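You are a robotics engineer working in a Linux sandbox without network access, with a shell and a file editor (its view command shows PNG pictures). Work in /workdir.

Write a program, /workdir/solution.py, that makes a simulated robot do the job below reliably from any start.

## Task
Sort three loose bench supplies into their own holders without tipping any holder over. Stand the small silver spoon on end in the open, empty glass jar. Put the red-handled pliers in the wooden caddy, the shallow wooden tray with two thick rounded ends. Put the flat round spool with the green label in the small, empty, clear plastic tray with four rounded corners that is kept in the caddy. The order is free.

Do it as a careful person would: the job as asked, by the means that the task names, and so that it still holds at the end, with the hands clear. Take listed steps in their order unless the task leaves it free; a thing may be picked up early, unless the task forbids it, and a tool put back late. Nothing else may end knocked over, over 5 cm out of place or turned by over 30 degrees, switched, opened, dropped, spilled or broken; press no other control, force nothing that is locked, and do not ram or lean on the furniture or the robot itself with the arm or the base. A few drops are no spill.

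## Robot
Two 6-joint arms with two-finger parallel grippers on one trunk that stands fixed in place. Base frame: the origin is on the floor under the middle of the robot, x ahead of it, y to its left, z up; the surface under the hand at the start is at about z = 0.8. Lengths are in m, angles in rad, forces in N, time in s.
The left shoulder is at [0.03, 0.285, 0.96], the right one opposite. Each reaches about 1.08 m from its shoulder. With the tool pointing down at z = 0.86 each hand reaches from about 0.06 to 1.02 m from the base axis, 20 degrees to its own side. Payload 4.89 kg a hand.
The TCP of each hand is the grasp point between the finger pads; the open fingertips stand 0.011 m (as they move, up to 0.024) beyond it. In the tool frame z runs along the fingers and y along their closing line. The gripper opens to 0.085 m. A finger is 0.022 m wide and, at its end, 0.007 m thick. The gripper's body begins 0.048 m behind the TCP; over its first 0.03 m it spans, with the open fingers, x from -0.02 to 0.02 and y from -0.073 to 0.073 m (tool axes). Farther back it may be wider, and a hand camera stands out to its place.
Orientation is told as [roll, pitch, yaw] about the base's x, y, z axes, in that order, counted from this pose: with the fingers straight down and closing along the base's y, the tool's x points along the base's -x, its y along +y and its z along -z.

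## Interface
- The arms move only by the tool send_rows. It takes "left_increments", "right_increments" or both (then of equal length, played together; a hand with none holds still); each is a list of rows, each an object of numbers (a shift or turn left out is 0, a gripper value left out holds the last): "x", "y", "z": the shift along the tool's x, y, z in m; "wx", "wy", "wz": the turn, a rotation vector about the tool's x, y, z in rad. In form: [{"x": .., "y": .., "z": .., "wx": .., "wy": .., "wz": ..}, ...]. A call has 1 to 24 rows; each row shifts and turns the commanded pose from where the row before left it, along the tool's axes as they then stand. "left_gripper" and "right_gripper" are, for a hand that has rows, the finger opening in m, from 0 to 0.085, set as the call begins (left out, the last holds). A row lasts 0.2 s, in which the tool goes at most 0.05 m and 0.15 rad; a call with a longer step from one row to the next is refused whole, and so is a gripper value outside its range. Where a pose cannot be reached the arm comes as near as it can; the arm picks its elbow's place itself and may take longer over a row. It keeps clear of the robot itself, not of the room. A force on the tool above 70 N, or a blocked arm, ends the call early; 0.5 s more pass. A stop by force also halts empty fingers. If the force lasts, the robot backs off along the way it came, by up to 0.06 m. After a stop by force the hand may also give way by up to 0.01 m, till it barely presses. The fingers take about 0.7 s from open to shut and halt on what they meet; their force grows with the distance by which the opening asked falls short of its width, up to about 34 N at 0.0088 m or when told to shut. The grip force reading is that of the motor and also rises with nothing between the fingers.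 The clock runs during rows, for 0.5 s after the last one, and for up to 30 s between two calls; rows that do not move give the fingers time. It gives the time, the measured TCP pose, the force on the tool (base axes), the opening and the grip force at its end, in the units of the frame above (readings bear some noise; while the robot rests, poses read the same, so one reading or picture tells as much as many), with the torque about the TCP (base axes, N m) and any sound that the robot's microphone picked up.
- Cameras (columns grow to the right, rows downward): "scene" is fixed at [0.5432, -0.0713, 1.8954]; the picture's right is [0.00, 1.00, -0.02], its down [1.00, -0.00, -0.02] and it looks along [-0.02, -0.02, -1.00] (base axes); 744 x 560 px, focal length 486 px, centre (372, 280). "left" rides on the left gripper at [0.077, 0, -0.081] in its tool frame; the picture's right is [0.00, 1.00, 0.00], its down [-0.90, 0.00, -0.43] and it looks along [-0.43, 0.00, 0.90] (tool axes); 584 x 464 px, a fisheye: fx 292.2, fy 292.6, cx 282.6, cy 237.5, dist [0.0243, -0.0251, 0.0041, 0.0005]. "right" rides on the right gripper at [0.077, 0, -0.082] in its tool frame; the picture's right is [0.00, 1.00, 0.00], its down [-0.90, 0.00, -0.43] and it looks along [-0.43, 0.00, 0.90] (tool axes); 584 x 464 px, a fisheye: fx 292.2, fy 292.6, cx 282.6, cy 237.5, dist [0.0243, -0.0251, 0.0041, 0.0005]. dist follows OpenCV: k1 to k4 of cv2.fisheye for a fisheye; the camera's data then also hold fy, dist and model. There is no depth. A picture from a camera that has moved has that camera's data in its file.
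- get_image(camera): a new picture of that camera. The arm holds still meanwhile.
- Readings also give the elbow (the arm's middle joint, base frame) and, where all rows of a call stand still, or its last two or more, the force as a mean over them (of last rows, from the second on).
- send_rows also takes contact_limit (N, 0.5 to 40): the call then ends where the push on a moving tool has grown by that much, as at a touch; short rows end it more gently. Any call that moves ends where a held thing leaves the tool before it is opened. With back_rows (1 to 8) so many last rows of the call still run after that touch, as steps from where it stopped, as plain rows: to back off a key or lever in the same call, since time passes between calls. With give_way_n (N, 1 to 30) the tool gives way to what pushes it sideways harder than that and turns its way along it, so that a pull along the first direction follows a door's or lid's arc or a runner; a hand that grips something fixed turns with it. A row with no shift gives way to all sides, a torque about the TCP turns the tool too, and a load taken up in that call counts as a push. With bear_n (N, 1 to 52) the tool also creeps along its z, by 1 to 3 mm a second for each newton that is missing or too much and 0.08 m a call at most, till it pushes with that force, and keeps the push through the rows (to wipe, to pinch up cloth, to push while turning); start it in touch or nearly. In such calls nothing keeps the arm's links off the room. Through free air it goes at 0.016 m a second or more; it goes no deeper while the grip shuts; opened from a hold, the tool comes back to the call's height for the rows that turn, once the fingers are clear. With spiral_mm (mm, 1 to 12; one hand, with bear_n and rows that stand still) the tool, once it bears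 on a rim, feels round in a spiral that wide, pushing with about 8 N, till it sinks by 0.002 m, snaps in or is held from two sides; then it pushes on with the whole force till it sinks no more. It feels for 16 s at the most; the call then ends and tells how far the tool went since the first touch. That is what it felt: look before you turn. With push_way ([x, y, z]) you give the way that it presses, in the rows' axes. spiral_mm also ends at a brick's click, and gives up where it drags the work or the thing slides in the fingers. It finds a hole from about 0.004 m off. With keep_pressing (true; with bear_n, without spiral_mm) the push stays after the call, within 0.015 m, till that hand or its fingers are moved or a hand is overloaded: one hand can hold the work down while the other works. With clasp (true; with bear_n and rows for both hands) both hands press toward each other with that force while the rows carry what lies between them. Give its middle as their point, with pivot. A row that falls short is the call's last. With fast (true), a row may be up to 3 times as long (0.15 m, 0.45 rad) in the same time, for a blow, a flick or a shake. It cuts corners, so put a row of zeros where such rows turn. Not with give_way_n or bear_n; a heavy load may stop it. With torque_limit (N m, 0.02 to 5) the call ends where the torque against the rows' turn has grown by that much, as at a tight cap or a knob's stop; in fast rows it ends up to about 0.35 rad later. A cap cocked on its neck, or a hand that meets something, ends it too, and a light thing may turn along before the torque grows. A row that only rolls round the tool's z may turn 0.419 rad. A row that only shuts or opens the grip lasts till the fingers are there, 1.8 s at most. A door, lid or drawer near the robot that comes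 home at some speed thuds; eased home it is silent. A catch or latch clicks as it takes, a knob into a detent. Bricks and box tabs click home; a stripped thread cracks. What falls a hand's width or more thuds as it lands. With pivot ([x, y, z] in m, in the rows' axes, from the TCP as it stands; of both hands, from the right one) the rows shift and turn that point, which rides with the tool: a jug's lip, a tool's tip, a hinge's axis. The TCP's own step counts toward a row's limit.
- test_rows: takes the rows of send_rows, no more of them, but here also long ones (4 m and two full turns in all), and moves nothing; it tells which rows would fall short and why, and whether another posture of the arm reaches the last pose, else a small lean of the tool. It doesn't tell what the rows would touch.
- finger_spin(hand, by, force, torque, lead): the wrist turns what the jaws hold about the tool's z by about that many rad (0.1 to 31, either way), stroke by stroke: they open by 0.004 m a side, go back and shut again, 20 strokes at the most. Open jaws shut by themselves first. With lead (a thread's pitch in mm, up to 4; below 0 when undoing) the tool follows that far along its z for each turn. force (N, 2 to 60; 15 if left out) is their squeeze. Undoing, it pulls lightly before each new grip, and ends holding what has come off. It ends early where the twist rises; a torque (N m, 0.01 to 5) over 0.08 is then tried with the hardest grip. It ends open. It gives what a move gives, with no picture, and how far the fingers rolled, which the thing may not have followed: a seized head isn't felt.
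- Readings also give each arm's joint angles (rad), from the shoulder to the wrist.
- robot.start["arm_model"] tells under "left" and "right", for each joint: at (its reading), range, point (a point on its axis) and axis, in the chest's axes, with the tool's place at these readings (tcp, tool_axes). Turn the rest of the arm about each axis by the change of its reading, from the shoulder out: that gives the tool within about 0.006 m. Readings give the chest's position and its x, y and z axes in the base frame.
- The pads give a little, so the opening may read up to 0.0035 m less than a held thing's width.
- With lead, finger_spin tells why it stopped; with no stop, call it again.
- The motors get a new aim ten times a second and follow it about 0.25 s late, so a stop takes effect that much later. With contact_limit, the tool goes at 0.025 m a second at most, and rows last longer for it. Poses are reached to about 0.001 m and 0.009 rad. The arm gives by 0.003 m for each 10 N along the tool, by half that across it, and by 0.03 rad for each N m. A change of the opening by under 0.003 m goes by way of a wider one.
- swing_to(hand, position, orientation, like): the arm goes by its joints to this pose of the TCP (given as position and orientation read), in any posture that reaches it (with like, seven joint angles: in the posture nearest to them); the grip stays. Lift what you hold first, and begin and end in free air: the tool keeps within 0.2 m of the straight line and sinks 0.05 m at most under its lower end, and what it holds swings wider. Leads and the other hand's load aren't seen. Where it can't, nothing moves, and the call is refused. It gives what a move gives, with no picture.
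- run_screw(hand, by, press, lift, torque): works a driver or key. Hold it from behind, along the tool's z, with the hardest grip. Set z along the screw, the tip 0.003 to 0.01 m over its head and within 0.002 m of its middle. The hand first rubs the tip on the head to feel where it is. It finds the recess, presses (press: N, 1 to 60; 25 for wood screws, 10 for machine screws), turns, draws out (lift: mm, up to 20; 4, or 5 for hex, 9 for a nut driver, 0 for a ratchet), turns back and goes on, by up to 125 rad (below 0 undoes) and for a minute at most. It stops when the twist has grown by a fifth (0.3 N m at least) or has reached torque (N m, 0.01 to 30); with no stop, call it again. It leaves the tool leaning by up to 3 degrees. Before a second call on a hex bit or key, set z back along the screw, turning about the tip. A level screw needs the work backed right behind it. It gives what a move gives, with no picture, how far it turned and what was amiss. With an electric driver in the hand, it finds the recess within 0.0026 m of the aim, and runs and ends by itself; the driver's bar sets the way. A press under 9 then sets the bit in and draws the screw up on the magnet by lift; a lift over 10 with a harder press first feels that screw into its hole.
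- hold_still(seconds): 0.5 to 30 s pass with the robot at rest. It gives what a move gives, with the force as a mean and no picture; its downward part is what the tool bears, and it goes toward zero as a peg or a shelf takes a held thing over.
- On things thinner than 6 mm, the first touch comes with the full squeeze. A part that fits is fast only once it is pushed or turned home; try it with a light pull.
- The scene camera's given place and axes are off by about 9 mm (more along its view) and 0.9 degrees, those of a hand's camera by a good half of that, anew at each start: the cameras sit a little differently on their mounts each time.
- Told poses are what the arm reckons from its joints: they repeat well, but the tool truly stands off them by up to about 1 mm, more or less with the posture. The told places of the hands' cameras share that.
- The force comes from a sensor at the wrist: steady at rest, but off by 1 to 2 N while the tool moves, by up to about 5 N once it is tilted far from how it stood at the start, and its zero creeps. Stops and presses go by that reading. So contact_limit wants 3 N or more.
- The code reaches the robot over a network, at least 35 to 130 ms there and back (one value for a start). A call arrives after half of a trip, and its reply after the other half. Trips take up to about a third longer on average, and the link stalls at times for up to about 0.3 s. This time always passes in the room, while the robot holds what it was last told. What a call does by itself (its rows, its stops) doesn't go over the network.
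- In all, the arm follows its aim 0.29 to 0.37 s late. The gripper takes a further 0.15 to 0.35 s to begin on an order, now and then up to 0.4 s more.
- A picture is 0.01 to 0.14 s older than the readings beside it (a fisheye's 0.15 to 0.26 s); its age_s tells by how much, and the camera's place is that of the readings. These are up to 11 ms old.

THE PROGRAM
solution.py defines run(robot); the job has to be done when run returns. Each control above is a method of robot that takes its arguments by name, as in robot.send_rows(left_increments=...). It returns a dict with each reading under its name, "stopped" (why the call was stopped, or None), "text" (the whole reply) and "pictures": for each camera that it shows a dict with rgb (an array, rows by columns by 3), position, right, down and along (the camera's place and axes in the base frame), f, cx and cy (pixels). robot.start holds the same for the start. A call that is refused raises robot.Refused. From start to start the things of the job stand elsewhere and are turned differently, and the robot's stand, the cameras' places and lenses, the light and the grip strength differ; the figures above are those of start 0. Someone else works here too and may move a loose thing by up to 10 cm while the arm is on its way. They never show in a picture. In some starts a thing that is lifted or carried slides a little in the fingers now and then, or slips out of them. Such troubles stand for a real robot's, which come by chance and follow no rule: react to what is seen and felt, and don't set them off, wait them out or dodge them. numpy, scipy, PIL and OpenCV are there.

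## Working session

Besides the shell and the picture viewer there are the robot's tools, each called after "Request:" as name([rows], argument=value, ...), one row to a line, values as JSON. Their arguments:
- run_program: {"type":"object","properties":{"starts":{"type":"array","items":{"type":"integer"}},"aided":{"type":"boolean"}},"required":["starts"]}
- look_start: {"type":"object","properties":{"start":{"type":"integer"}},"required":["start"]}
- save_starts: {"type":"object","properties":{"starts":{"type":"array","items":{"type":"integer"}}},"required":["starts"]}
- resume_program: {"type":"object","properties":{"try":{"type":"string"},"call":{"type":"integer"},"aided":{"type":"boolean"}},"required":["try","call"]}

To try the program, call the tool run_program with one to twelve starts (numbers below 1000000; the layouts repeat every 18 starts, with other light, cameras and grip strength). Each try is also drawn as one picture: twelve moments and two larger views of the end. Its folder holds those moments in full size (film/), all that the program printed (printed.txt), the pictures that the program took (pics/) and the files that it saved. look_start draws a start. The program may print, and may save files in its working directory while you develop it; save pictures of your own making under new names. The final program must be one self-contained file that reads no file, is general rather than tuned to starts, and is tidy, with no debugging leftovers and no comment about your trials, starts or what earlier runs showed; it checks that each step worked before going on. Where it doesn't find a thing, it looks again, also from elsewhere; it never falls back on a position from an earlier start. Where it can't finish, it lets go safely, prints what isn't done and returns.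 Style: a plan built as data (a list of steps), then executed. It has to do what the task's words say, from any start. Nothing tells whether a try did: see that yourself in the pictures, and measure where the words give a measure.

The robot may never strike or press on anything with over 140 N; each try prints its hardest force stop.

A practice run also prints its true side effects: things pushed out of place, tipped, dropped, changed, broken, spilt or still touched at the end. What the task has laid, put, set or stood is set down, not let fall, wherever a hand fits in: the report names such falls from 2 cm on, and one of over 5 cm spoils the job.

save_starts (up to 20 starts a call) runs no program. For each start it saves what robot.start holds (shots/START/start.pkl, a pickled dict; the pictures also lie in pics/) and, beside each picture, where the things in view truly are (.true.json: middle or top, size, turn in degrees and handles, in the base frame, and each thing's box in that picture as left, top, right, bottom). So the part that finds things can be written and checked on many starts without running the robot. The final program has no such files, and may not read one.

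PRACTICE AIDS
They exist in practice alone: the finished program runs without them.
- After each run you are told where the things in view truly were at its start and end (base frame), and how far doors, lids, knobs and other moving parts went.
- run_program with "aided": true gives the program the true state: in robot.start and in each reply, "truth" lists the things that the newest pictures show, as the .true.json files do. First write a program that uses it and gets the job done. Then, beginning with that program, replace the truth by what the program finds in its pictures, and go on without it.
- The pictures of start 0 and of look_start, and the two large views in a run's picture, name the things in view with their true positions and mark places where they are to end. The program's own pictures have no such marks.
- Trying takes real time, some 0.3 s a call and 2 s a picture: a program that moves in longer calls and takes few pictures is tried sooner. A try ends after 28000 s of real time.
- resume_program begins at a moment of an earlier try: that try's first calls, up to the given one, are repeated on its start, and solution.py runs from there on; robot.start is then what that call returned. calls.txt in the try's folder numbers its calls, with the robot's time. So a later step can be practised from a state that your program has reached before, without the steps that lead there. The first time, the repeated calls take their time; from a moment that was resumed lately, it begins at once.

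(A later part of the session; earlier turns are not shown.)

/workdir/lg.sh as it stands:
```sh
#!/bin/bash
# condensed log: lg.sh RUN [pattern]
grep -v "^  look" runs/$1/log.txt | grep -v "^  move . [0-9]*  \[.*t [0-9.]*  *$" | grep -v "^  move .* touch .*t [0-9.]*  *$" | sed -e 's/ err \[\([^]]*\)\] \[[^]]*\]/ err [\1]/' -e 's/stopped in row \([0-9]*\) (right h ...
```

```bash
cd /workdir && cat dev3.py; ./lg.sh 009_start21 | head -230 | cut -c1-230
```

```text
import pickle,glob,numpy as np,cv2,os
import sol_dev as S
from devlib import loadpic,save,truth
def views(run,cam='right'):
    d=pickle.load(open(f'/workdir/runs/{run}/seen.pkl','rb'))
    fs=sorted(glob.glob(f'/workdir/runs/{run}/pics/*_{cam}.png'),key=lambda f:int(os.path.basename(f).split('_')[0]))[1:]
    class L:
        def __getitem__(s,k):
            if isinstance(k,slice): return [s[i] for i in range(*k.indices(len(fs)))]
            v=S.View(loadpic(fs[k]),d['seen'][k][1],d['mount']); v.file=fs[k]; return v
        def __len__(s): return len(fs)
    return L()
def draw(view,thing,pose,im=None,col=(0,255,0),k=2):
    if im is None: im=cv2.resize(view.rgb,None,fx=k,fy=k,interpolation=cv2.INTER_CUBIC)
    for c in thing.fine:
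        if c.weight>0:
            for p in view.project(S.apply(pose,c.points)): cv2.circle(im,tuple(np.int32(np.round((p+0.5)*k-0.5))),1,col,-1)
    return im
== survey_bench []
mount [4.7 -3.6 -0.6 0.3 8.6 -1.] 2596 px 0.27
 find backboard 16 [(0.33, '[379.3 -190.8 800.] [0 0 90.1]')] [0.33, 0.11, 0.08, 0.08] moved False
 find cleaner 16 [(0.25, '[678.5 -298.7 800.] [0 0 0.]')] [0.25, 0.06, 0.05, 0.04] moved False
 find caddy 16 [(0.43, '[519.8 179.6 800.] [0 0 83.7]')] [0.43, 0.2, 0.08, 0.03] moved False
 find spool 16 [(0.46, '[510.3 -158.6 800.] [0 0 -0.]')] [0.46, 0.04, 0.04, 0.03] moved False
 find pliers 16 [(0.44, '[916.5 -84 800.] [0 0 129.1]')] [0.44, 0.22, 0.19, 0.19] moved False
 find spoon 16 [(0.41, '[409.9 -53.5 800.] [0 0 176.5]')] [0.41, 0.25, 0.15, 0.15, 0.14, 0.13, 0.03] moved False
 find jar 16 [(0.23, '[620.2 -120.8 800.] [0 0 0.]')] [0.23, 0.16, 0.14] moved False
== survey_caddy []
 find caddy 4 [(0.49, '[521.4 178.1 800.] [0 0 83.4]')] [0.49, 0.45, 0.27, 0.27, 0.21] moved 3.2
 find tray 4 [(0.28, '[572.2 90.9 805.] [0 0 83.3]')] [0.28, 0.13, 0.13, 0.08] moved False
== fetch ['spool', 'tray']
 grasp options 171 direct 1.4 any 0.0
 grasp spool 0.0 [0 0 22.6] [-180 0 -110.] 0.083 True
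 find spool 1 [(0.71, '[509.7 -158.9 800.] [0 0 -0.]')] [0.71, 0.67, 0.08, 0.07, 0.06] moved 0.7
 TRUE spool (0.455, -0.163, 0.806) -53.0 0 (0.8, 0.812) in tool [23 50 17.]
 bottom 0.05 [-13.9 5.6 0.] [0 0 0.]
!! no spool between the fingers
== fetch ['spool', 'tray']
 propped [(0.66, '[455.7 -163.1 798.6] [-0.1 -0.3 2.5]')]
 find spool 2 [(0.65, '[456.2 -162.9 800.] [0 0 -0.]')] [0.65, 0.07, 0.06, 0.03, 0.01] moved 54.0
 grasp options 81 direct 2.2 any 0.8
 grasp spool 0.0 [0 0 22.6] [180 0 80.] 0.083 True
 find spool 1 [(0.72, '[456.1 -163.2 800.] [0 0 -0.]')] [0.72, 0.68, 0.06, 0.06, 0.05] moved 0.3
 bottom 0.64 [0.1 -0.5 0.] [0 0 0.]
 grip 0 -> 0.064 34.8 F [0.0, 0.2, 0.3] t 148.3 
 TRUE spool (0.456, -0.163, 0.806) -53.0 0 (0.8, 0.812) in tool [0 -1 17.]
 taken [1.4 -0.5 0.] [0 0 -0.]
 TRUE spool (0.455, -0.164, 0.854) -53.0 0 (0.848, 0.859) in tool [-1 -1 17.]
 held spool 0.68 0.68 change [0 -0.4 -0.4] [-0.4 0 0.]
== carry ['spool', 'tray']
 place 0.7 [572.2 90.9 860.] [0 0 42.]
 TRUE spool (0.606, 0.036, 0.884) -10.0 0 (0.878, 0.89) in tool [0 0 17.]
 held spool 0.5 0.57 change [-0.2 -0.5 -1.] [1.1 0.5 0.]
 find tray 1 [(0.48, '[573.8 88.8 805.] [0 0 83.9]')] [0.48, 0.47, 0.22, 0.19, 0.17] moved 3.1
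== seat_spool ['spool', 'tray']
 place 1.1 [573.8 88.8 860.] [0 0 42.]
 TRUE spool (0.573, 0.088, 0.841) -8.0 0 (0.836, 0.847) in tool [-1 0 12.]
 held spool 0.15 0.68 change [0 -0.4 6.2] [0.2 0.6 -0.]
 under tray 0.27 [1.9 1.3 0.] [0 0 -0.5]
 TRUE spool (0.572, 0.089, 0.826) -7.0 1 (0.82, 0.833) in tool [-1 0 12.]
 held spool 0.69 0.7 change [0.2 0.2 0.4] [-0.1 -0.3 -0.]
 depth -0.0022 -0.0021 short 0.0 [-0.1 -0.4 15.2] [0.1 0.1 -41.5]
 TRUE spool (0.569, 0.089, 0.835) -8.0 1 (0.828, 0.842) in tool [-1 -2 11.]
 held spool 0.69 0.7 change [0 0.4 0.5] [0.2 0.2 0.]
 under tray 0.36 [-1.4 1.8 0.] [0 0 -0.2]
 TRUE spool (0.569, 0.089, 0.826) -8.0 1 (0.82, 0.832) in tool [0 -1 12.]
 held spool 0.7 0.7 change [0.1 0.3 0.5] [0.1 -0.1 -0.]
 depth -0.0019 -0.0017 short 0.0 [0.1 2.4 14.8] [0.1 0.1 -42.]
 TRUE spool (0.574, 0.088, 0.836) -7.0 1 (0.829, 0.842) in tool [-1 -1 11.]
 held spool 0.69 0.69 change [0 0.3 0.3] [0.1 0.2 -0.]
 under tray 0.37 [-1.5 -1.6 0.] [0 0 -0.3]
 TRUE spool (0.574, 0.089, 0.827) -8.0 1 (0.821, 0.834) in tool [-1 -1 11.]
 held spool 0.69 0.7 change [-0.1 0.4 0.4] [0 -0.5 -0.]
 depth -0.0031 -0.003 short 0.0 [0.7 -2.5 16.1] [0.1 0.1 -42.]
 TRUE spool (0.572, 0.091, 0.835) -8.0 1 (0.828, 0.841) in tool [-1 -1 11.]
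 held spool 0.69 0.69 change [0 0.3 0.3] [0.1 0.1 -0.]
 under tray 0.35 [2.2 1.7 0.] [0 0 -1.6]
 TRUE spool (0.572, 0.09, 0.827) -8.0 1 (0.821, 0.833) in tool [-1 -1 11.]
 held spool 0.69 0.69 change [0.1 0.4 0.5] [0.1 -0.1 -0.]
 depth -0.0027 -0.0026 short 0.0 [1.9 -0.1 15.7] [0.1 0.1 -42.]
 TRUE spool (0.571, 0.087, 0.835) -8.0 1 (0.829, 0.842) in tool [-1 -1 12.]
 held spool 0.69 0.69 change [0 0.3 0.4] [0.1 0.1 0.]
 under tray 0.33 [-1.1 1.6 0.] [0 0 0.]
 TRUE spool (0.571, 0.085, 0.827) -7.0 1 (0.82, 0.833) in tool [-1 -1 11.]
 held spool 0.69 0.7 change [0.2 0.3 0.4] [0 -0.3 -0.]
 depth -0.0024 -0.002 short 0.0 [-3.5 0.2 15.2] [-0.3 -0.1 -41.6]
 TRUE spool (0.572, 0.089, 0.835) -7.0 1 (0.829, 0.842) in tool [-1 -1 11.]
 held spool 0.69 0.69 change [0 0.4 0.5] [0.2 0 0.]
 under tray 0.37 [-1.3 1.6 0.] [0 0 -0.4]
 TRUE spool (0.572, 0.088, 0.826) -7.0 1 (0.82, 0.833) in tool [-1 -1 12.]
 held spool 0.7 0.7 change [0.1 0.2 0.3] [0 -0.1 -0.]
 depth -0.0021 -0.0017 short 0.0 [-0.2 -0.3 14.9] [0.2 -0.2 -41.6]
 aside [500.4 -133 800.] [0 0 151.2]
 TRUE spool (0.499, -0.134, 0.852) 102.0 1 (0.845, 0.858) in tool [-1 1 7.]
 held spool 0.23 0.59 change [-0.2 0 3.8] [-0.3 0.3 -0.]
 move r 9 touch [0.4999 -0.1356 0.8193] err [0 -0.1 2.6] w 0.0636 F [0.3, -0.1, 1.5] t 220.2 TOUCH
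 grip 0.0786 -> 0.0792 0.0 F [-0.1, -0.4, 0.9] t 221.5 
!! the spool does not get past the tray's rim
== fetch ['spool', 'tray']
 grasp options 250 direct 1.9 any 0.0
 grasp spool 0.0 [0 0 22.6] [180 0 -130.] 0.083 True
 TRUE spool (0.5, -0.134, 0.806) 101.0 0 (0.8, 0.812) in tool [1 -1 87.]
 find spool 1 [(0.74, '[500.7 -133.9 800.] [0 0 0.]')] [0.74, 0.7, 0.08, 0.07, 0.07] moved 0.7
 bottom 0.67 [0 -0.3 0.] [0 0 -0.]
 grip 0 -> 0.064 34.7 F [0.5, -1.3, 3.3] t 238.9 
 TRUE spool (0.499, -0.134, 0.806) 101.0 0 (0.8, 0.812) in tool [1 1 17.]
 taken [-0.5 -0.5 0.] [0 0 0.]
 TRUE spool (0.5, -0.133, 0.86) 101.0 1 (0.854, 0.866) in tool [0 1 11.]
 held spool 0.12 0.61 change [0.6 0.8 6.1] [0.1 -0.9 -0.]
== carry ['spool', 'tray']
 place 2.7 [573.8 88.8 860.] [0 0 -108.]
 TRUE spool (0.607, 0.032, 0.894) -7.0 1 (0.887, 0.901) in tool [1 -1 5.]
 held spool 0.18 0.57 change [0.5 0.7 5.3] [1 -0.7 0.]
 find tray 1 [(0.56, '[573.9 88.7 805.] [0 0 83.5]')] [0.56, 0.52, 0.23, 0.19, 0.18] moved 0.4
== seat_spool ['spool', 'tray']
 place 2.3 [573.9 88.7 860.] [0 0 -108.]
 TRUE spool (0.573, 0.09, 0.836) -7.0 1 (0.83, 0.842) in tool [1 0 5.]
 held spool 0.69 0.7 change [0 0.1 0.4] [0.9 -0.7 0.]
 under tray 0.3 [-1 1.5 0.] [0 0 0.2]
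 move r 2 touch [0.5727 0.0889 0.8366] err [-0.5 -0.2 3.7] w 0.0636 F [-0.4, 0.5, 1.9] t 259.5 TOUCH
!! the hand met something on its way
== fetch ['spool', 'tray']
== carry ['spool', 'tray']
 place 2.3 [573.9 88.7 860.] [0 0 -108.]
 TRUE spool (0.608, 0.03, 0.894) -7.0 0 (0.888, 0.899) in tool [0 -1 4.]
 held spool 0.56 0.56 change [0.1 0 -0.1] [0.2 0.1 0.]
 find tray 1 [(0.55, '[574 88.7 805.] [0 0 83.5]')] [0.55, 0.52, 0.23, 0.18, 0.17] moved 0.2
== seat_spool ['spool', 'tray']
 place 2.3 [574 88.7 860.] [0 0 -108.]
 TRUE spool (0.573, 0.089, 0.836) -7.0 0 (0.83, 0.842) in tool [0 -1 5.]
 held spool 0.68 0.69 change [0.1 0.1 0.4] [0.8 -0.8 -0.]
 under tray 0.32 [-1.4 1.3 0.] [0 0 0.9]
 move r 2 touch [0.5731 0.0888 0.8366] err [-0.2 -0.3 3.8] w 0.0636 F [-0.1, -0.1, 1.9] t 275.2 TOUCH
!! the hand met something on its way
== fetch ['spool', 'tray']
== carry ['spool', 'tray']
 place 2.3 [574 88.7 860.] [0 0 -108.]
 TRUE spool (0.608, 0.031, 0.893) -7.0 0 (0.887, 0.898) in tool [1 -1 5.]
 held spool 0.56 0.56 change [0 0 -0.] [0.1 0.1 -0.]
 find tray 1 [(0.57, '[574.2 88.5 805.] [0 0 83.1]')] [0.57, 0.53, 0.23, 0.2, 0.17] moved 0.6
== seat_spool ['spool', 'tray']
 place 2.3 [574.2 88.5 860.] [0 0 -108.]
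 TRUE spool (0.572, 0.088, 0.836) -7.0 0 (0.83, 0.842) in tool [0 -1 5.]
 held spool 0.68 0.7 change [0 0 0.4] [0.8 -0.7 0.]
 under tray 0.3 [2.4 1.3 0.] [0 0 -0.8]
 move r 2 touch [0.5736 0.0889 0.8369] err [0.2 0 4.1] w 0.0636 F [-0.6, -0.8, 2.2] t 290.6 TOUCH
!! the hand met something on its way
 aside [488.9 -123.8 800.] [0 0 -77.]
 TRUE spool (0.487, -0.124, 0.847) 24.0 0 (0.841, 0.853) in tool [1 -1 5.]
 TRUE tray (0.574, 0.088, 0.812) 83.0 0 (0.805, 0.818) in tool [18 227 42.]
 held spool 0.64 0.65 change [-0.3 -0.2 0.6] [1 0.6 0.]
 move r 8 touch [0.4885 -0.1238 0.8194] err [0.5 0 4.5] w 0.0636 F [-0.6, -0.3, 2.2] t 300.8 TOUCH
 grip 0.0786 -> 0.0792 0.1 F [-0.4, -0.2, 0.6] t 302.4 
== fetch ['pliers', 'caddy']
 grasp options 100 direct 6.8 any 2.0
 grasp pliers 2.0 [2.9 0.1 23.2] [180 10 6.] 0.068 True
 TRUE spool (0.488, -0.124, 0.806) 24.0 0 (0.8, 0.812) in tool [272 -331 39.]
 find pliers 1 [(0.59, '[916.8 -84.8 800.] [0 0 130.7]')] [0.59, 0.55, 0.24, 0.22, 0.21] moved 2.9
 bottom 0.51 [-3.2 0.6 0.] [0 0 1.9]
 grip 0 -> 0.0508 34.9 F [1.6, 0.0, 3.4] t 334.6 
 TRUE pliers (0.921, -0.077, 0.808) 132.0 1 (0.798, 0.817) in tool [2 8 16.]
 taken [0 -0.9 0.] [0 0 3.]
 TRUE pliers (0.915, -0.072, 0.854) 132.0 1 (0.844, 0.863) in tool [2 7 16.]
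 held pliers 0.55 0.6 change [4.1 -0.6 3.] [-0.9 -5.8 -0.8]
== lay_pliers ['pliers', 'caddy']
 place 4.6 [472 203.9 805.] [0 0 -101.6]
 TRUE pliers (0.464, 0.203, 0.861) -102.0 1 (0.852, 0.87) in tool [2 9 16.]
 under caddy 0.26 [-3.7 0.5 0.] [0 0 -0.1]
 held pliers 0.49 0.51 change [-0.5 -0.1 0.9] [0 -0.9 0.2]
 move r 10 touch [0.4719 0.2015 0.8314] err [-0.3 0.5 4.1] w 0.0508 F [-0.9, -0.5, 0.5] t 355.1 TOUCH
 grip 0.0608 -> 0.0611 0.1 F [-0.4, -0.4, 0.9] t 356.4 
 TRUE pliers (0.464, 0.204, 0.813) -102.0 2 (0.802, 0.824) in tool [21 6 139.]
 rating 0.5 [20.1 52.8 9.2] [1.2 0.1 174.3]
 check pliers [471.2 204.1 809.2] [1.2 0.1 -102.2] True
== fetch ['spoon', 'jar']
 grasp options 406 direct 13.2 any 3.5
 grasp spoon 1.3 [-20.7 0 26.7] [180 -12 -0.] 0.024 True
 find spoon 1 [(0.52, '[416.1 -54.3 800.] [0 0 175.6]')] [0.52, 0.48, 0.34, 0.3, 0.29, 0.28, 0.28, 0.27] moved 6.5
 bottom 0.46 [-4.3 -1.3 0.] [0 0 -0.6]
 move r 2 touch [0.4334 -0.0554 0.8258] err [-0.3 -0.1 1.1] w 0.0239 F [-0.7, -0.8, 2.0] t 384.0 TOUCH
 grip 0 -> 0.0076 34.7 F [-0.5, -1.0, 2.4] t 385.5 
 TRUE spoon (0.409, -0.054, 0.807) 176.0 1 (0.8, 0.814) in tool [20 0 24.]
 taken [2 0.8 0.] [0 0 -1.1]
 TRUE spoon (0.419, -0.055, 0.854) 176.0 1 (0.846, 0.861) in tool [20 0 23.]
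 held spoon 0.31 0.36 change [0.8 -0.5 0.6] [0.1 0.8 0.2]
== carry ['spoon', 'jar']
 place 8.3 [601.5 -110 879.2] [0 77 -30.]
 TRUE spoon (0.655, -0.085, 0.927) -29.0 25 (0.89, 0.963) in tool [19 0 23.]
 held spoon 0.5 0.54 change [2.8 0.1 -7.5] [-1.3 -13.1 -0.8]
 find jar 1 [(0.41, '[622.6 -121.5 800.] [0 0 0.]')] [0.41, 0.37, 0.15, 0.14, 0.08] moved 2.5
== stand_spoon ['spoon', 'jar']
 place 8.3 [603.8 -110.7 879.2] [0 77 -30.]
 TRUE spoon (0.609, -0.115, 0.96) -25.0 77 (0.89, 1.03) in tool [19 1 24.]
 under jar 0.4 [-2.2 -0.5 0.] [0 0 0.]
 held spoon 0.32 0.36 change [1 -0.6 -1.3] [0.6 0 0.3]
 TRUE spoon (0.609, -0.114, 0.878) -24.0 78 (0.808, 0.948) in tool [17 0 24.]
 jar again [2.1 0 0.] [0 0 0.] 0.18 short 0.0
 grip 0.0196 -> 0.0199 0.0 F [-2.7, -1.1, 1.6] t 414.7 
 TRUE spoon (0.604, -0.112, 0.872) -24.0 77 (0.802, 0.942) in tool [78 -41 104.]
 rating 0.29 jar 0.45
 check spoon [598.7 -108.3 871.6] [7.9 76.8 -24.4] True
== fetch ['spool', 'tray']
 grasp options 232 direct 2.5 any 0.0
 grasp spool 0.0 [0 0 22.6] [180 0 -170.] 0.083 True
 find spool 1 [(0.73, '[488.4 -123.2 800.] [0 0 0.]')] [0.73, 0.69, 0.07, 0.06, 0.06] moved 1.0
 bottom 0.64 [-0.8 0.5 0.] [0 0 0.]
 grip 0 -> 0.0636 35.0 F [-0.7, -0.5, 0.8] t 446.4 
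 taken [-0.4 0.3 -0.] [0 0 0.]
 TRUE spool (0.488, -0.124, 0.854) 24.0 0 (0.848, 0.86) in tool [1 0 16.]
 held spool 0.7 0.7 change [0.2 0 -0.] [0.2 -0.1 0.]
== carry ['spool', 'tray']
 place 2.6 [574.2 88.5 860.] [0 0 -144.]
 TRUE spool (0.529, 0.042, 0.883) -120.0 0 (0.878, 0.889) in tool [0 0 17.]
 held spool 0.62 0.66 change [0.5 0 -0.5] [-1.3 0 0.]
 find tray 1 [(0.53, '[574.9 87.9 805.] [0 0 83.1]')] [0.53, 0.49, 0.22, 0.17, 0.04] moved 1.0
== seat_spool ['spool', 'tray']
 place 2.3 [574.9 87.9 860.] [0 0 -144.]
 TRUE spool (0.573, 0.089, 0.834) -119.0 2 (0.827, 0.841) in tool [1 -1 18.]
 held spool 0.61 0.69 change [0.6 0.1 -2.4] [-1 1.4 -0.]
 under tray 0.33 [1.9 -1.6 0.] [0 0 0.3]
 TRUE spool (0.574, 0.088, 0.819) -120.0 1 (0.813, 0.825) in tool [0 0 18.]
 held spool 0.68 0.68 change [0.4 0 -0.4] [0 -0.5 -0.]
 depth 0.0057 0.0058 short 0.0 [-1.1 -0.5 7.2] [0.1 0.1 132.7]
 grip 0.0677 -> 0.068 0.0 F [-0.5, -0.2, 0.8] t 473.0 
 TRUE spool (0.574, 0.088, 0.812) -120.0 0 (0.806, 0.818) in tool [29 1 100.]
 rating 0.7
 check spool [575 88.8 805.6] [1.7 -0.3 0.] True
 rating 0.51 [19.7 52.6 9.7] [2.2 0.3 174.3]
 check pliers [471.3 203.7 809.7] [2.2 0.3 -102.2] True
 rating 0.27 jar 0.48
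 check spoon [599 -108.2 871.6] [7.9 76.7 -24.2] True
== withdraw []
```

```bash
cd /workdir && ./lg.sh 009_start20 | sed -n '/== fetch .\{2\}pliers/,/== fetch .\{2\}spoon/p' | grep -v "grasp options" | cut -c1-170 | head -150
```

```text
== fetch ['pliers', 'caddy']
 grasp pliers 0.5 [2 0 21.7] [180 0 180.] 0.068 True
 find pliers 1 [(0.58, '[802.2 -43.7 800.] [0 0 9.]')] [0.58, 0.54, 0.26, 0.24, 0.23] moved 2.8
 bottom 0.52 [2 -1 0.] [0 0 -1.4]
 grip 0 -> 0.0497 32.4 F [-0.3, -0.2, 2.4] t 208.3 
 TRUE pliers (0.802, -0.051, 0.808) 8.0 1 (0.798, 0.817) in tool [2 -7 14.]
 taken [0 0 0.] [0 0 -1.1]
 TRUE pliers (0.802, -0.052, 0.855) 8.0 1 (0.845, 0.864) in tool [2 -8 14.]
 held pliers 0.53 0.54 change [-0.4 -0.4 4.1] [-1.9 1.5 -0.3]
== lay_pliers ['pliers', 'caddy']
 place 6.0 [319.7 200.6 805.] [0 0 -91.7]
 move r 21 [0.6601 0.0276 0.8892] err [340.2 -171.1 13.7] w 0.0 F [0.9, -0.2, -1.1] t 219.5 LEFT row 9
!! the pliers slipped out of the fingers
== fetch ['pliers', 'caddy']
 TRUE pliers (0.762, -0.028, 0.808) 6.0 1 (0.798, 0.817) in tool [-30 -107 130.]
 propped [(0.48, '[758.1 -20.5 806.6] [-7.8 -3.9 6.9]')]
 find pliers 2 [(0.44, '[758.1 -20.5 806.6] [-7.8 -3.9 6.9]')] [0.44, 0.43, 0.27, 0.26, 0.23, 0.2, 0.18] moved 143.3
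 grasp pliers 0.0 [2 0 21.7] [180 0 -0.] 0.068 True
 find pliers 1 [(0.64, '[760.7 -21.8 807.] [-7.7 -4 6.]')] [0.64, 0.46, 0.35, 0.23, 0.21] moved 4.0
 bottom 0.49 [1 -1 -0.] [0 0 -0.7]
 move r 2 touch [0.7591 -0.0182 0.8297] err [-0.4 0 1.3] w 0.0681 F [0.4, 0.4, 0.9] t 261.6 TOUCH
 grip 0 -> 0.0465 31.8 F [0.9, 4.7, 7.0] t 263.8 
 TRUE pliers (0.762, -0.029, 0.808) 6.0 1 (0.798, 0.817) in tool [0 9 26.]
 taken [0 -1.2 0.] [0 0 -0.4]
 move r 5 [0.7579 -0.0169 0.8406] err [3.1 -6.1 -39.6] w 0.0 F [0.1, 0.0, -0.7] t 266.2 LEFT row 4
!! the pliers slipped out of the fingers
== fetch ['pliers', 'caddy']
 TRUE pliers (0.763, -0.033, 0.808) 6.0 1 (0.798, 0.817) in tool [16 -11 146.]
 propped [(0.53, '[759.3 -26.3 809.8] [-6.3 -5.7 6.5]')]
 find pliers 2 [(0.5, '[760.5 -26.5 800.] [0 0 5.3]')] [0.5, 0.49, 0.25, 0.24, 0.22, 0.21, 0.2] moved 5.8
 grasp pliers 0.0 [2 0 21.7] [180 0 -0.] 0.068 True
 find pliers 1 [(0.51, '[756.1 -26 800.] [0 0 7.2]')] [0.51, 0.47, 0.22, 0.22, 0.18] moved 5.9
 move r 4 touch [0.7603 -0.0261 0.8237] err [0 -0.1 2.] w 0.0688 F [-0.3, -0.3, 1.2] t 308.7 TOUCH
 bottom 0.48 [-3.1 0.5 0.] [0 0 1.1]
 grip 0 -> 0.0504 32.8 F [-3.7, 3.7, 10.9] t 313.2 
 TRUE pliers (0.762, -0.03, 0.808) 7.0 1 (0.798, 0.817) in tool [2 7 20.]
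 taken [0 3.4 -0.] [0 0 1.4]
 move r 5 [0.7607 -0.0256 0.8697] err [0.3 -1.6 -6.1] w 0.0 F [0.0, 0.3, -0.4] t 316.9 LEFT row 5
!! the pliers slipped out of the fingers
== fetch ['pliers', 'caddy']
 TRUE pliers (0.762, -0.032, 0.808) 8.0 1 (0.798, 0.817) in tool [16 -7 145.]
 propped [(0.53, '[757.6 -24.8 813.1] [-5.5 -8.7 8.3]')]
 find pliers 2 [(0.5, '[758.8 -25.2 800.] [0 0 6.9]')] [0.5, 0.49, 0.25, 0.24, 0.22, 0.21] moved 1.2
 grasp pliers 0.0 [2 0 21.7] [180 0 -0.] 0.068 True
 find pliers 1 [(0.5, '[755.6 -24.3 800.] [0 0 8.6]')] [0.5, 0.46, 0.22, 0.22, 0.19] moved 5.0
 move r 4 touch [0.7587 -0.0241 0.8239] err [-0.4 0.3 2.2] w 0.0681 F [0.0, -0.1, 1.2] t 357.4 TOUCH
 bottom 0.47 [-2.3 0.4 0.] [0 0 0.8]
 grip 0 -> 0.0499 32.4 F [-4.1, 4.9, 11.9] t 361.7 
 TRUE pliers (0.761, -0.029, 0.808) 8.0 1 (0.798, 0.817) in tool [0 7 20.]
 taken [0 2.7 0.] [0 0 0.9]
 TRUE pliers (0.765, -0.046, 0.808) 12.0 1 (0.798, 0.817) in tool [2 22 62.]
 held pliers -0.02 0.25 change [15.5 -11.4 -12.1] [-3.1 2.9 1.2]
== lay_pliers ['pliers', 'caddy']
 place 1.0 [307.1 161.8 805.] [0 0 -101.7]
 move r 21 [0.7597 -0.0246 0.8697] err [454.1 -183.9 -11.1] w 0.0 F [0.0, 0.3, -0.3] t 369.6 LEFT row 1
!! the pliers slipped out of the fingers
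== fetch ['pliers', 'caddy']
 propped [(0.54, '[761.3 -39.3 811.] [-10.1 -6.6 12.4]')]
 find pliers 2 [(0.51, '[762.1 -38.5 800.] [0 0 12.5]')] [0.51, 0.5, 0.24, 0.24, 0.22, 0.21] moved 21.0
 grasp pliers 0.5 [2 0 21.7] [180 0 180.] 0.068 True
 find pliers 1 [(0.58, '[765.1 -38.1 800.] [0 0 12.5]')] [0.58, 0.54, 0.23, 0.23, 0.22] moved 3.0
 bottom 0.53 [1.8 -0.6 0.] [0 0 -1.2]
 grip 0 -> 0.0492 32.7 F [-0.6, -0.1, 2.6] t 409.5 
 TRUE pliers (0.765, -0.045, 0.808) 12.0 1 (0.798, 0.817) in tool [2 -7 14.]
 taken [0 0.1 -0.] [0 0 -0.8]
 move r 5 [0.7648 -0.038 0.8695] err [-0.7 -0.1 -1.] w 0.0 F [0.0, 1.0, -1.0] t 413.1 LEFT row 5
!! the pliers slipped out of the fingers
== fetch ['spoon', 'jar']
== fetch ['pliers', 'caddy']
 propped [(0.55, '[762.5 -40.5 812.3] [-4.2 -8.9 16.6]')]
 find pliers 2 [(0.52, '[763.8 -40.1 800.] [0 0 16.5]')] [0.52, 0.51, 0.24, 0.24, 0.22, 0.2] moved 9.5
 grasp pliers 5.5 [-42 0 20.9] [180 0 180.] 0.063 True
 find pliers 1 [(0.55, '[769.1 -39.8 800.] [0 0 15.2]')] [0.55, 0.47, 0.27, 0.24, 0.22] moved 6.2
 bottom 0.4 [0.3 0.4 0.] [0 0 0.2]
 grip 0 -> 0.0552 32.8 F [-0.5, 0.5, 3.6] t 588.4 
 TRUE pliers (0.768, -0.047, 0.808) 17.0 1 (0.798, 0.817) in tool [-42 -7 13.]
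 taken [0 0.3 0.] [0 0 0.3]
 TRUE pliers (0.767, -0.047, 0.855) 17.0 1 (0.846, 0.864) in tool [-41 -7 14.]
 held pliers 0.4 0.42 change [-4.6 0.3 1.5] [-0.2 -1.6 -0.1]
== lay_pliers ['pliers', 'caddy']
 place 4.6 [311.5 165.3 805.] [0 0 -101.7]
 TRUE pliers (0.306, 0.169, 0.861) -101.0 1 (0.852, 0.87) in tool [-40 -6 14.]
 under caddy 0.24 [2.2 0.9 0.] [0 0 -0.3]
 held pliers 0.29 0.37 change [1.4 -0.8 -8.3] [3.3 19.5 -1.7]
 move r 11 touch [0.3202 0.2072 0.8265] err [0.1 0.2 2.4] w 0.0552 F [-0.8, -0.3, -1.6] t 609.4 TOUCH
 grip 0.0652 -> 0.0651 0.1 F [-0.5, -0.3, 0.4] t 610.7 
 TRUE pliers (0.306, 0.169, 0.813) -101.0 1 (0.803, 0.822) in tool [19 7 137.]
 rating 0.51 [-12.5 56 10.6] [2.1 -1.9 175.]
 check pliers [312 168.8 810.6] [2.1 -1.9 -101.7] True
 rating 0.32 jar 0.42
 check spoon [485.8 -142 862.8] [4.8 60.9 150.3] True
== withdraw []
```

```bash
cd /workdir && for r in runs/00[4-9]_*; do n=$(basename $r); [ -f $r/log.txt ] || continue; echo "$n picks: spool $(grep -c 'grip 0 -> 0.06' $r/log.txt) pliers $(grep -c 'grip 0 -> 0.0[45]' $r/log.txt) spoon $(grep -c 'grip 0 -> 0.00' $r/log.txt) | slips: $(grep 'slipped' $r/log.txt | awk '{print $3}' | tr '\n' ' ') | force $(grep 'grip 0 -> 0.06' $r/log.txt | head -1 | awk '{print $5}')"; done; grep -i -B1 -A3 "slip\|slid" runs/009_start20/printed.txt | head -40; ls runs/009_start20
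```

```text
005_start0 picks: spool 0 pliers 0 spoon 0 | slips:  | force 
005_start10 picks: spool 0 pliers 0 spoon 0 | slips:  | force 
005_start11 picks: spool 0 pliers 0 spoon 0 | slips:  | force 
005_start13 picks: spool 0 pliers 0 spoon 0 | slips:  | force 
005_start15 picks: spool 0 pliers 0 spoon 0 | slips:  | force 
005_start17 picks: spool 0 pliers 0 spoon 0 | slips:  | force 
005_start5 picks: spool 0 pliers 0 spoon 0 | slips:  | force 
005_start8 picks: spool 0 pliers 0 spoon 0 | slips:  | force 
006_start13 picks: spool 0 pliers 1 spoon 5 | slips:  | force 
007_start13 picks: spool 1 pliers 0 spoon 0 | slips:  | force 29.0
007_start18 picks: spool 1 pliers 2 spoon 2 | slips:  | force 41.4
007_start28 picks: spool 1 pliers 1 spoon 1 | slips:  | force 29.2
008_start19 picks: spool 1 pliers 0 spoon 4 | slips: spoon spoon  | force 40.7
008_start20 picks: spool 1 pliers 1 spoon 3 | slips: spoon  | force 32.9
008_start21 picks: spool 1 pliers 1 spoon 1 | slips: pliers  | force 34.6
008_start22 picks: spool 1 pliers 1 spoon 1 | slips:  | force 42.9
008_start23 picks: spool 1 pliers 1 spoon 2 | slips:  | force 32.3
008_start24 picks: spool 1 pliers 0 spoon 2 | slips:  | force 33.4
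009_start19 picks: spool 1 pliers 1 spoon 1 | slips:  | force 40.3
009_start20 picks: spool 1 pliers 6 spoon 3 | slips: pliers pliers pliers pliers pliers spoon  | force 32.5
009_start21 picks: spool 3 pliers 1 spoon 1 | slips:  | force 34.8
009_start22 picks: spool 1 pliers 2 spoon 1 | slips:  | force 42.6
009_start24 picks: spool 1 pliers 1 spoon 3 | slips: spoon  | force 33.8
009_start28 picks: spool 1 pliers 1 spoon 1 | slips:  | force 29.4
put the spool in the clear tray: no spool between the fingers
put the pliers in the caddy: the pliers slipped out of the fingers
put the pliers in the caddy: the pliers slipped out of the fingers
put the pliers in the caddy: the pliers slipped out of the fingers
put the pliers in the caddy: the pliers slipped out of the fingers
put the pliers in the caddy: the pliers slipped out of the fingers
stand the spoon in the jar: the spoon slipped out of the fingers
calls.txt
film
film.png
log.txt
map.pkl
pics
printed.txt
seen.pkl
solution.py
```

```bash
cd /workdir && cat runs/009_start20/printed.txt | tail -5; grep -n "LEFT\|left the" runs/009_start20/log.txt | cut -c1-260; grep -n "left the\|slipped" runs/008_start2[01]/log.txt runs/008_start19/log.txt runs/009_start24/log.txt | cut -c1-260
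```

```text
put the pliers in the caddy: the pliers slipped out of the fingers
put the pliers in the caddy: the pliers slipped out of the fingers
put the pliers in the caddy: the pliers slipped out of the fingers
put the pliers in the caddy: the pliers slipped out of the fingers
stand the spoon in the jar: the spoon slipped out of the fingers
150:  move r 21  [0.6601 0.0276 0.8892] err [ 340.2 -171.1   13.7] [ 0.004 -0.002  1.174] w 0.0 F [0.9, -0.2, -1.1] t 219.5 stopped in row 9 (right hand): the held thing left the tool; the commanded pose is now the measured one 
176:  move r 5  [ 0.7579 -0.0169  0.8406] err [  3.1  -6.1 -39.6] [-0.002  0.005 -0.002] w 0.0 F [0.1, 0.0, -0.7] t 266.2 stopped in row 4 (right hand): the held thing left the tool; the commanded pose is now the measured one 
202:  move r 5  [ 0.7607 -0.0256  0.8697] err [ 0.3 -1.6 -6.1] [-0.008 -0.005  0.   ] w 0.0 F [0.0, 0.3, -0.4] t 316.9 stopped in row 5 (right hand): the held thing left the tool; the commanded pose is now the measured one 
234:  move r 21  [ 0.7597 -0.0246  0.8697] err [ 454.1 -183.9  -11.1] [-0.005  0.01   1.926] w 0.0 F [0.0, 0.3, -0.3] t 369.6 stopped in row 1 (right hand): the held thing left the tool; the commanded pose is now the measured one 
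259:  move r 5  [ 0.7648 -0.038   0.8695] err [-0.7 -0.1 -1. ] [ 0.001 -0.003  0.001] w 0.0 F [0.0, 1.0, -1.0] t 413.1 stopped in row 5 (right hand): the held thing left the tool; the commanded pose is now the measured one 
279:  move r 5  [ 0.2771 -0.1235  0.8729] err [-0.7 -0.4 -0.4] [ 0.002 -0.003  0.001] w 0.0 F [-0.4, 0.4, -1.3] t 435.5 stopped in row 5 (right hand): the held thing left the tool; the commanded pose is now the measured one 
runs/008_start20/log.txt:233:!! the spoon slipped out of the fingers
runs/008_start20/log.txt:234:  move r 6  [ 0.3825 -0.1471  0.8906] err [-24.   19.  -62.6] [-0.001  0.001  0.001] w 0.0 F [-0.3, -0.8, 0.0] t 310.1 stopped in row 1 (right hand): the held thing left the tool; the commanded pose is now the measured one 
runs/008_start21/log.txt:144:  move r 21  [0.5171 0.1654 0.9654] err [-0.7 -1.7  0.9] [ 0.001 -0.002  0.003] w 0.0 F [0.5, -0.3, 0.4] t 226.3 stopped in row 21 (right hand): the held thing left the tool; the commanded pose is now the measured one 
runs/008_start21/log.txt:145:!! the pliers slipped out of the fingers
runs/008_start19/log.txt:362:  move r 5  [ 0.3816 -0.1753  0.8835] err [ 1.2  0.3 -2.3] [ 0.001  0.002 -0.   ] w 0.0 F [0.8, -1.4, 0.0] t 595.2 stopped in row 5 (right hand): the held thing left the tool; the commanded pose is now the measured one 
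runs/008_start19/log.txt:363:!! the spoon slipped out of the fingers
runs/008_start19/log.txt:393:  move r 29  [ 0.3875 -0.1769  1.0225] err [-433.2   64.1    0.1] [-0.735  0.059  2.449] w 0.0 F [0.4, -1.2, -0.3] t 637.6 stopped in row 8 (right hand): the held thing left the tool; the commanded pose is now the measured one 
runs/008_start19/log.txt:394:!! the spoon slipped out of the fingers
runs/009_start24/log.txt:190:!! the spoon slipped out of the fingers
runs/009_start24/log.txt:191:  move r 6  [ 0.5476 -0.1082  0.8724] err [-21.1  -8.1 -66.1] [-0.     0.001  0.   ] w 0.0 F [-0.7, 1.1, 1.2] t 300.5 stopped in row 1 (right hand): the held thing left the tool; the commanded pose is now the measured one 
```

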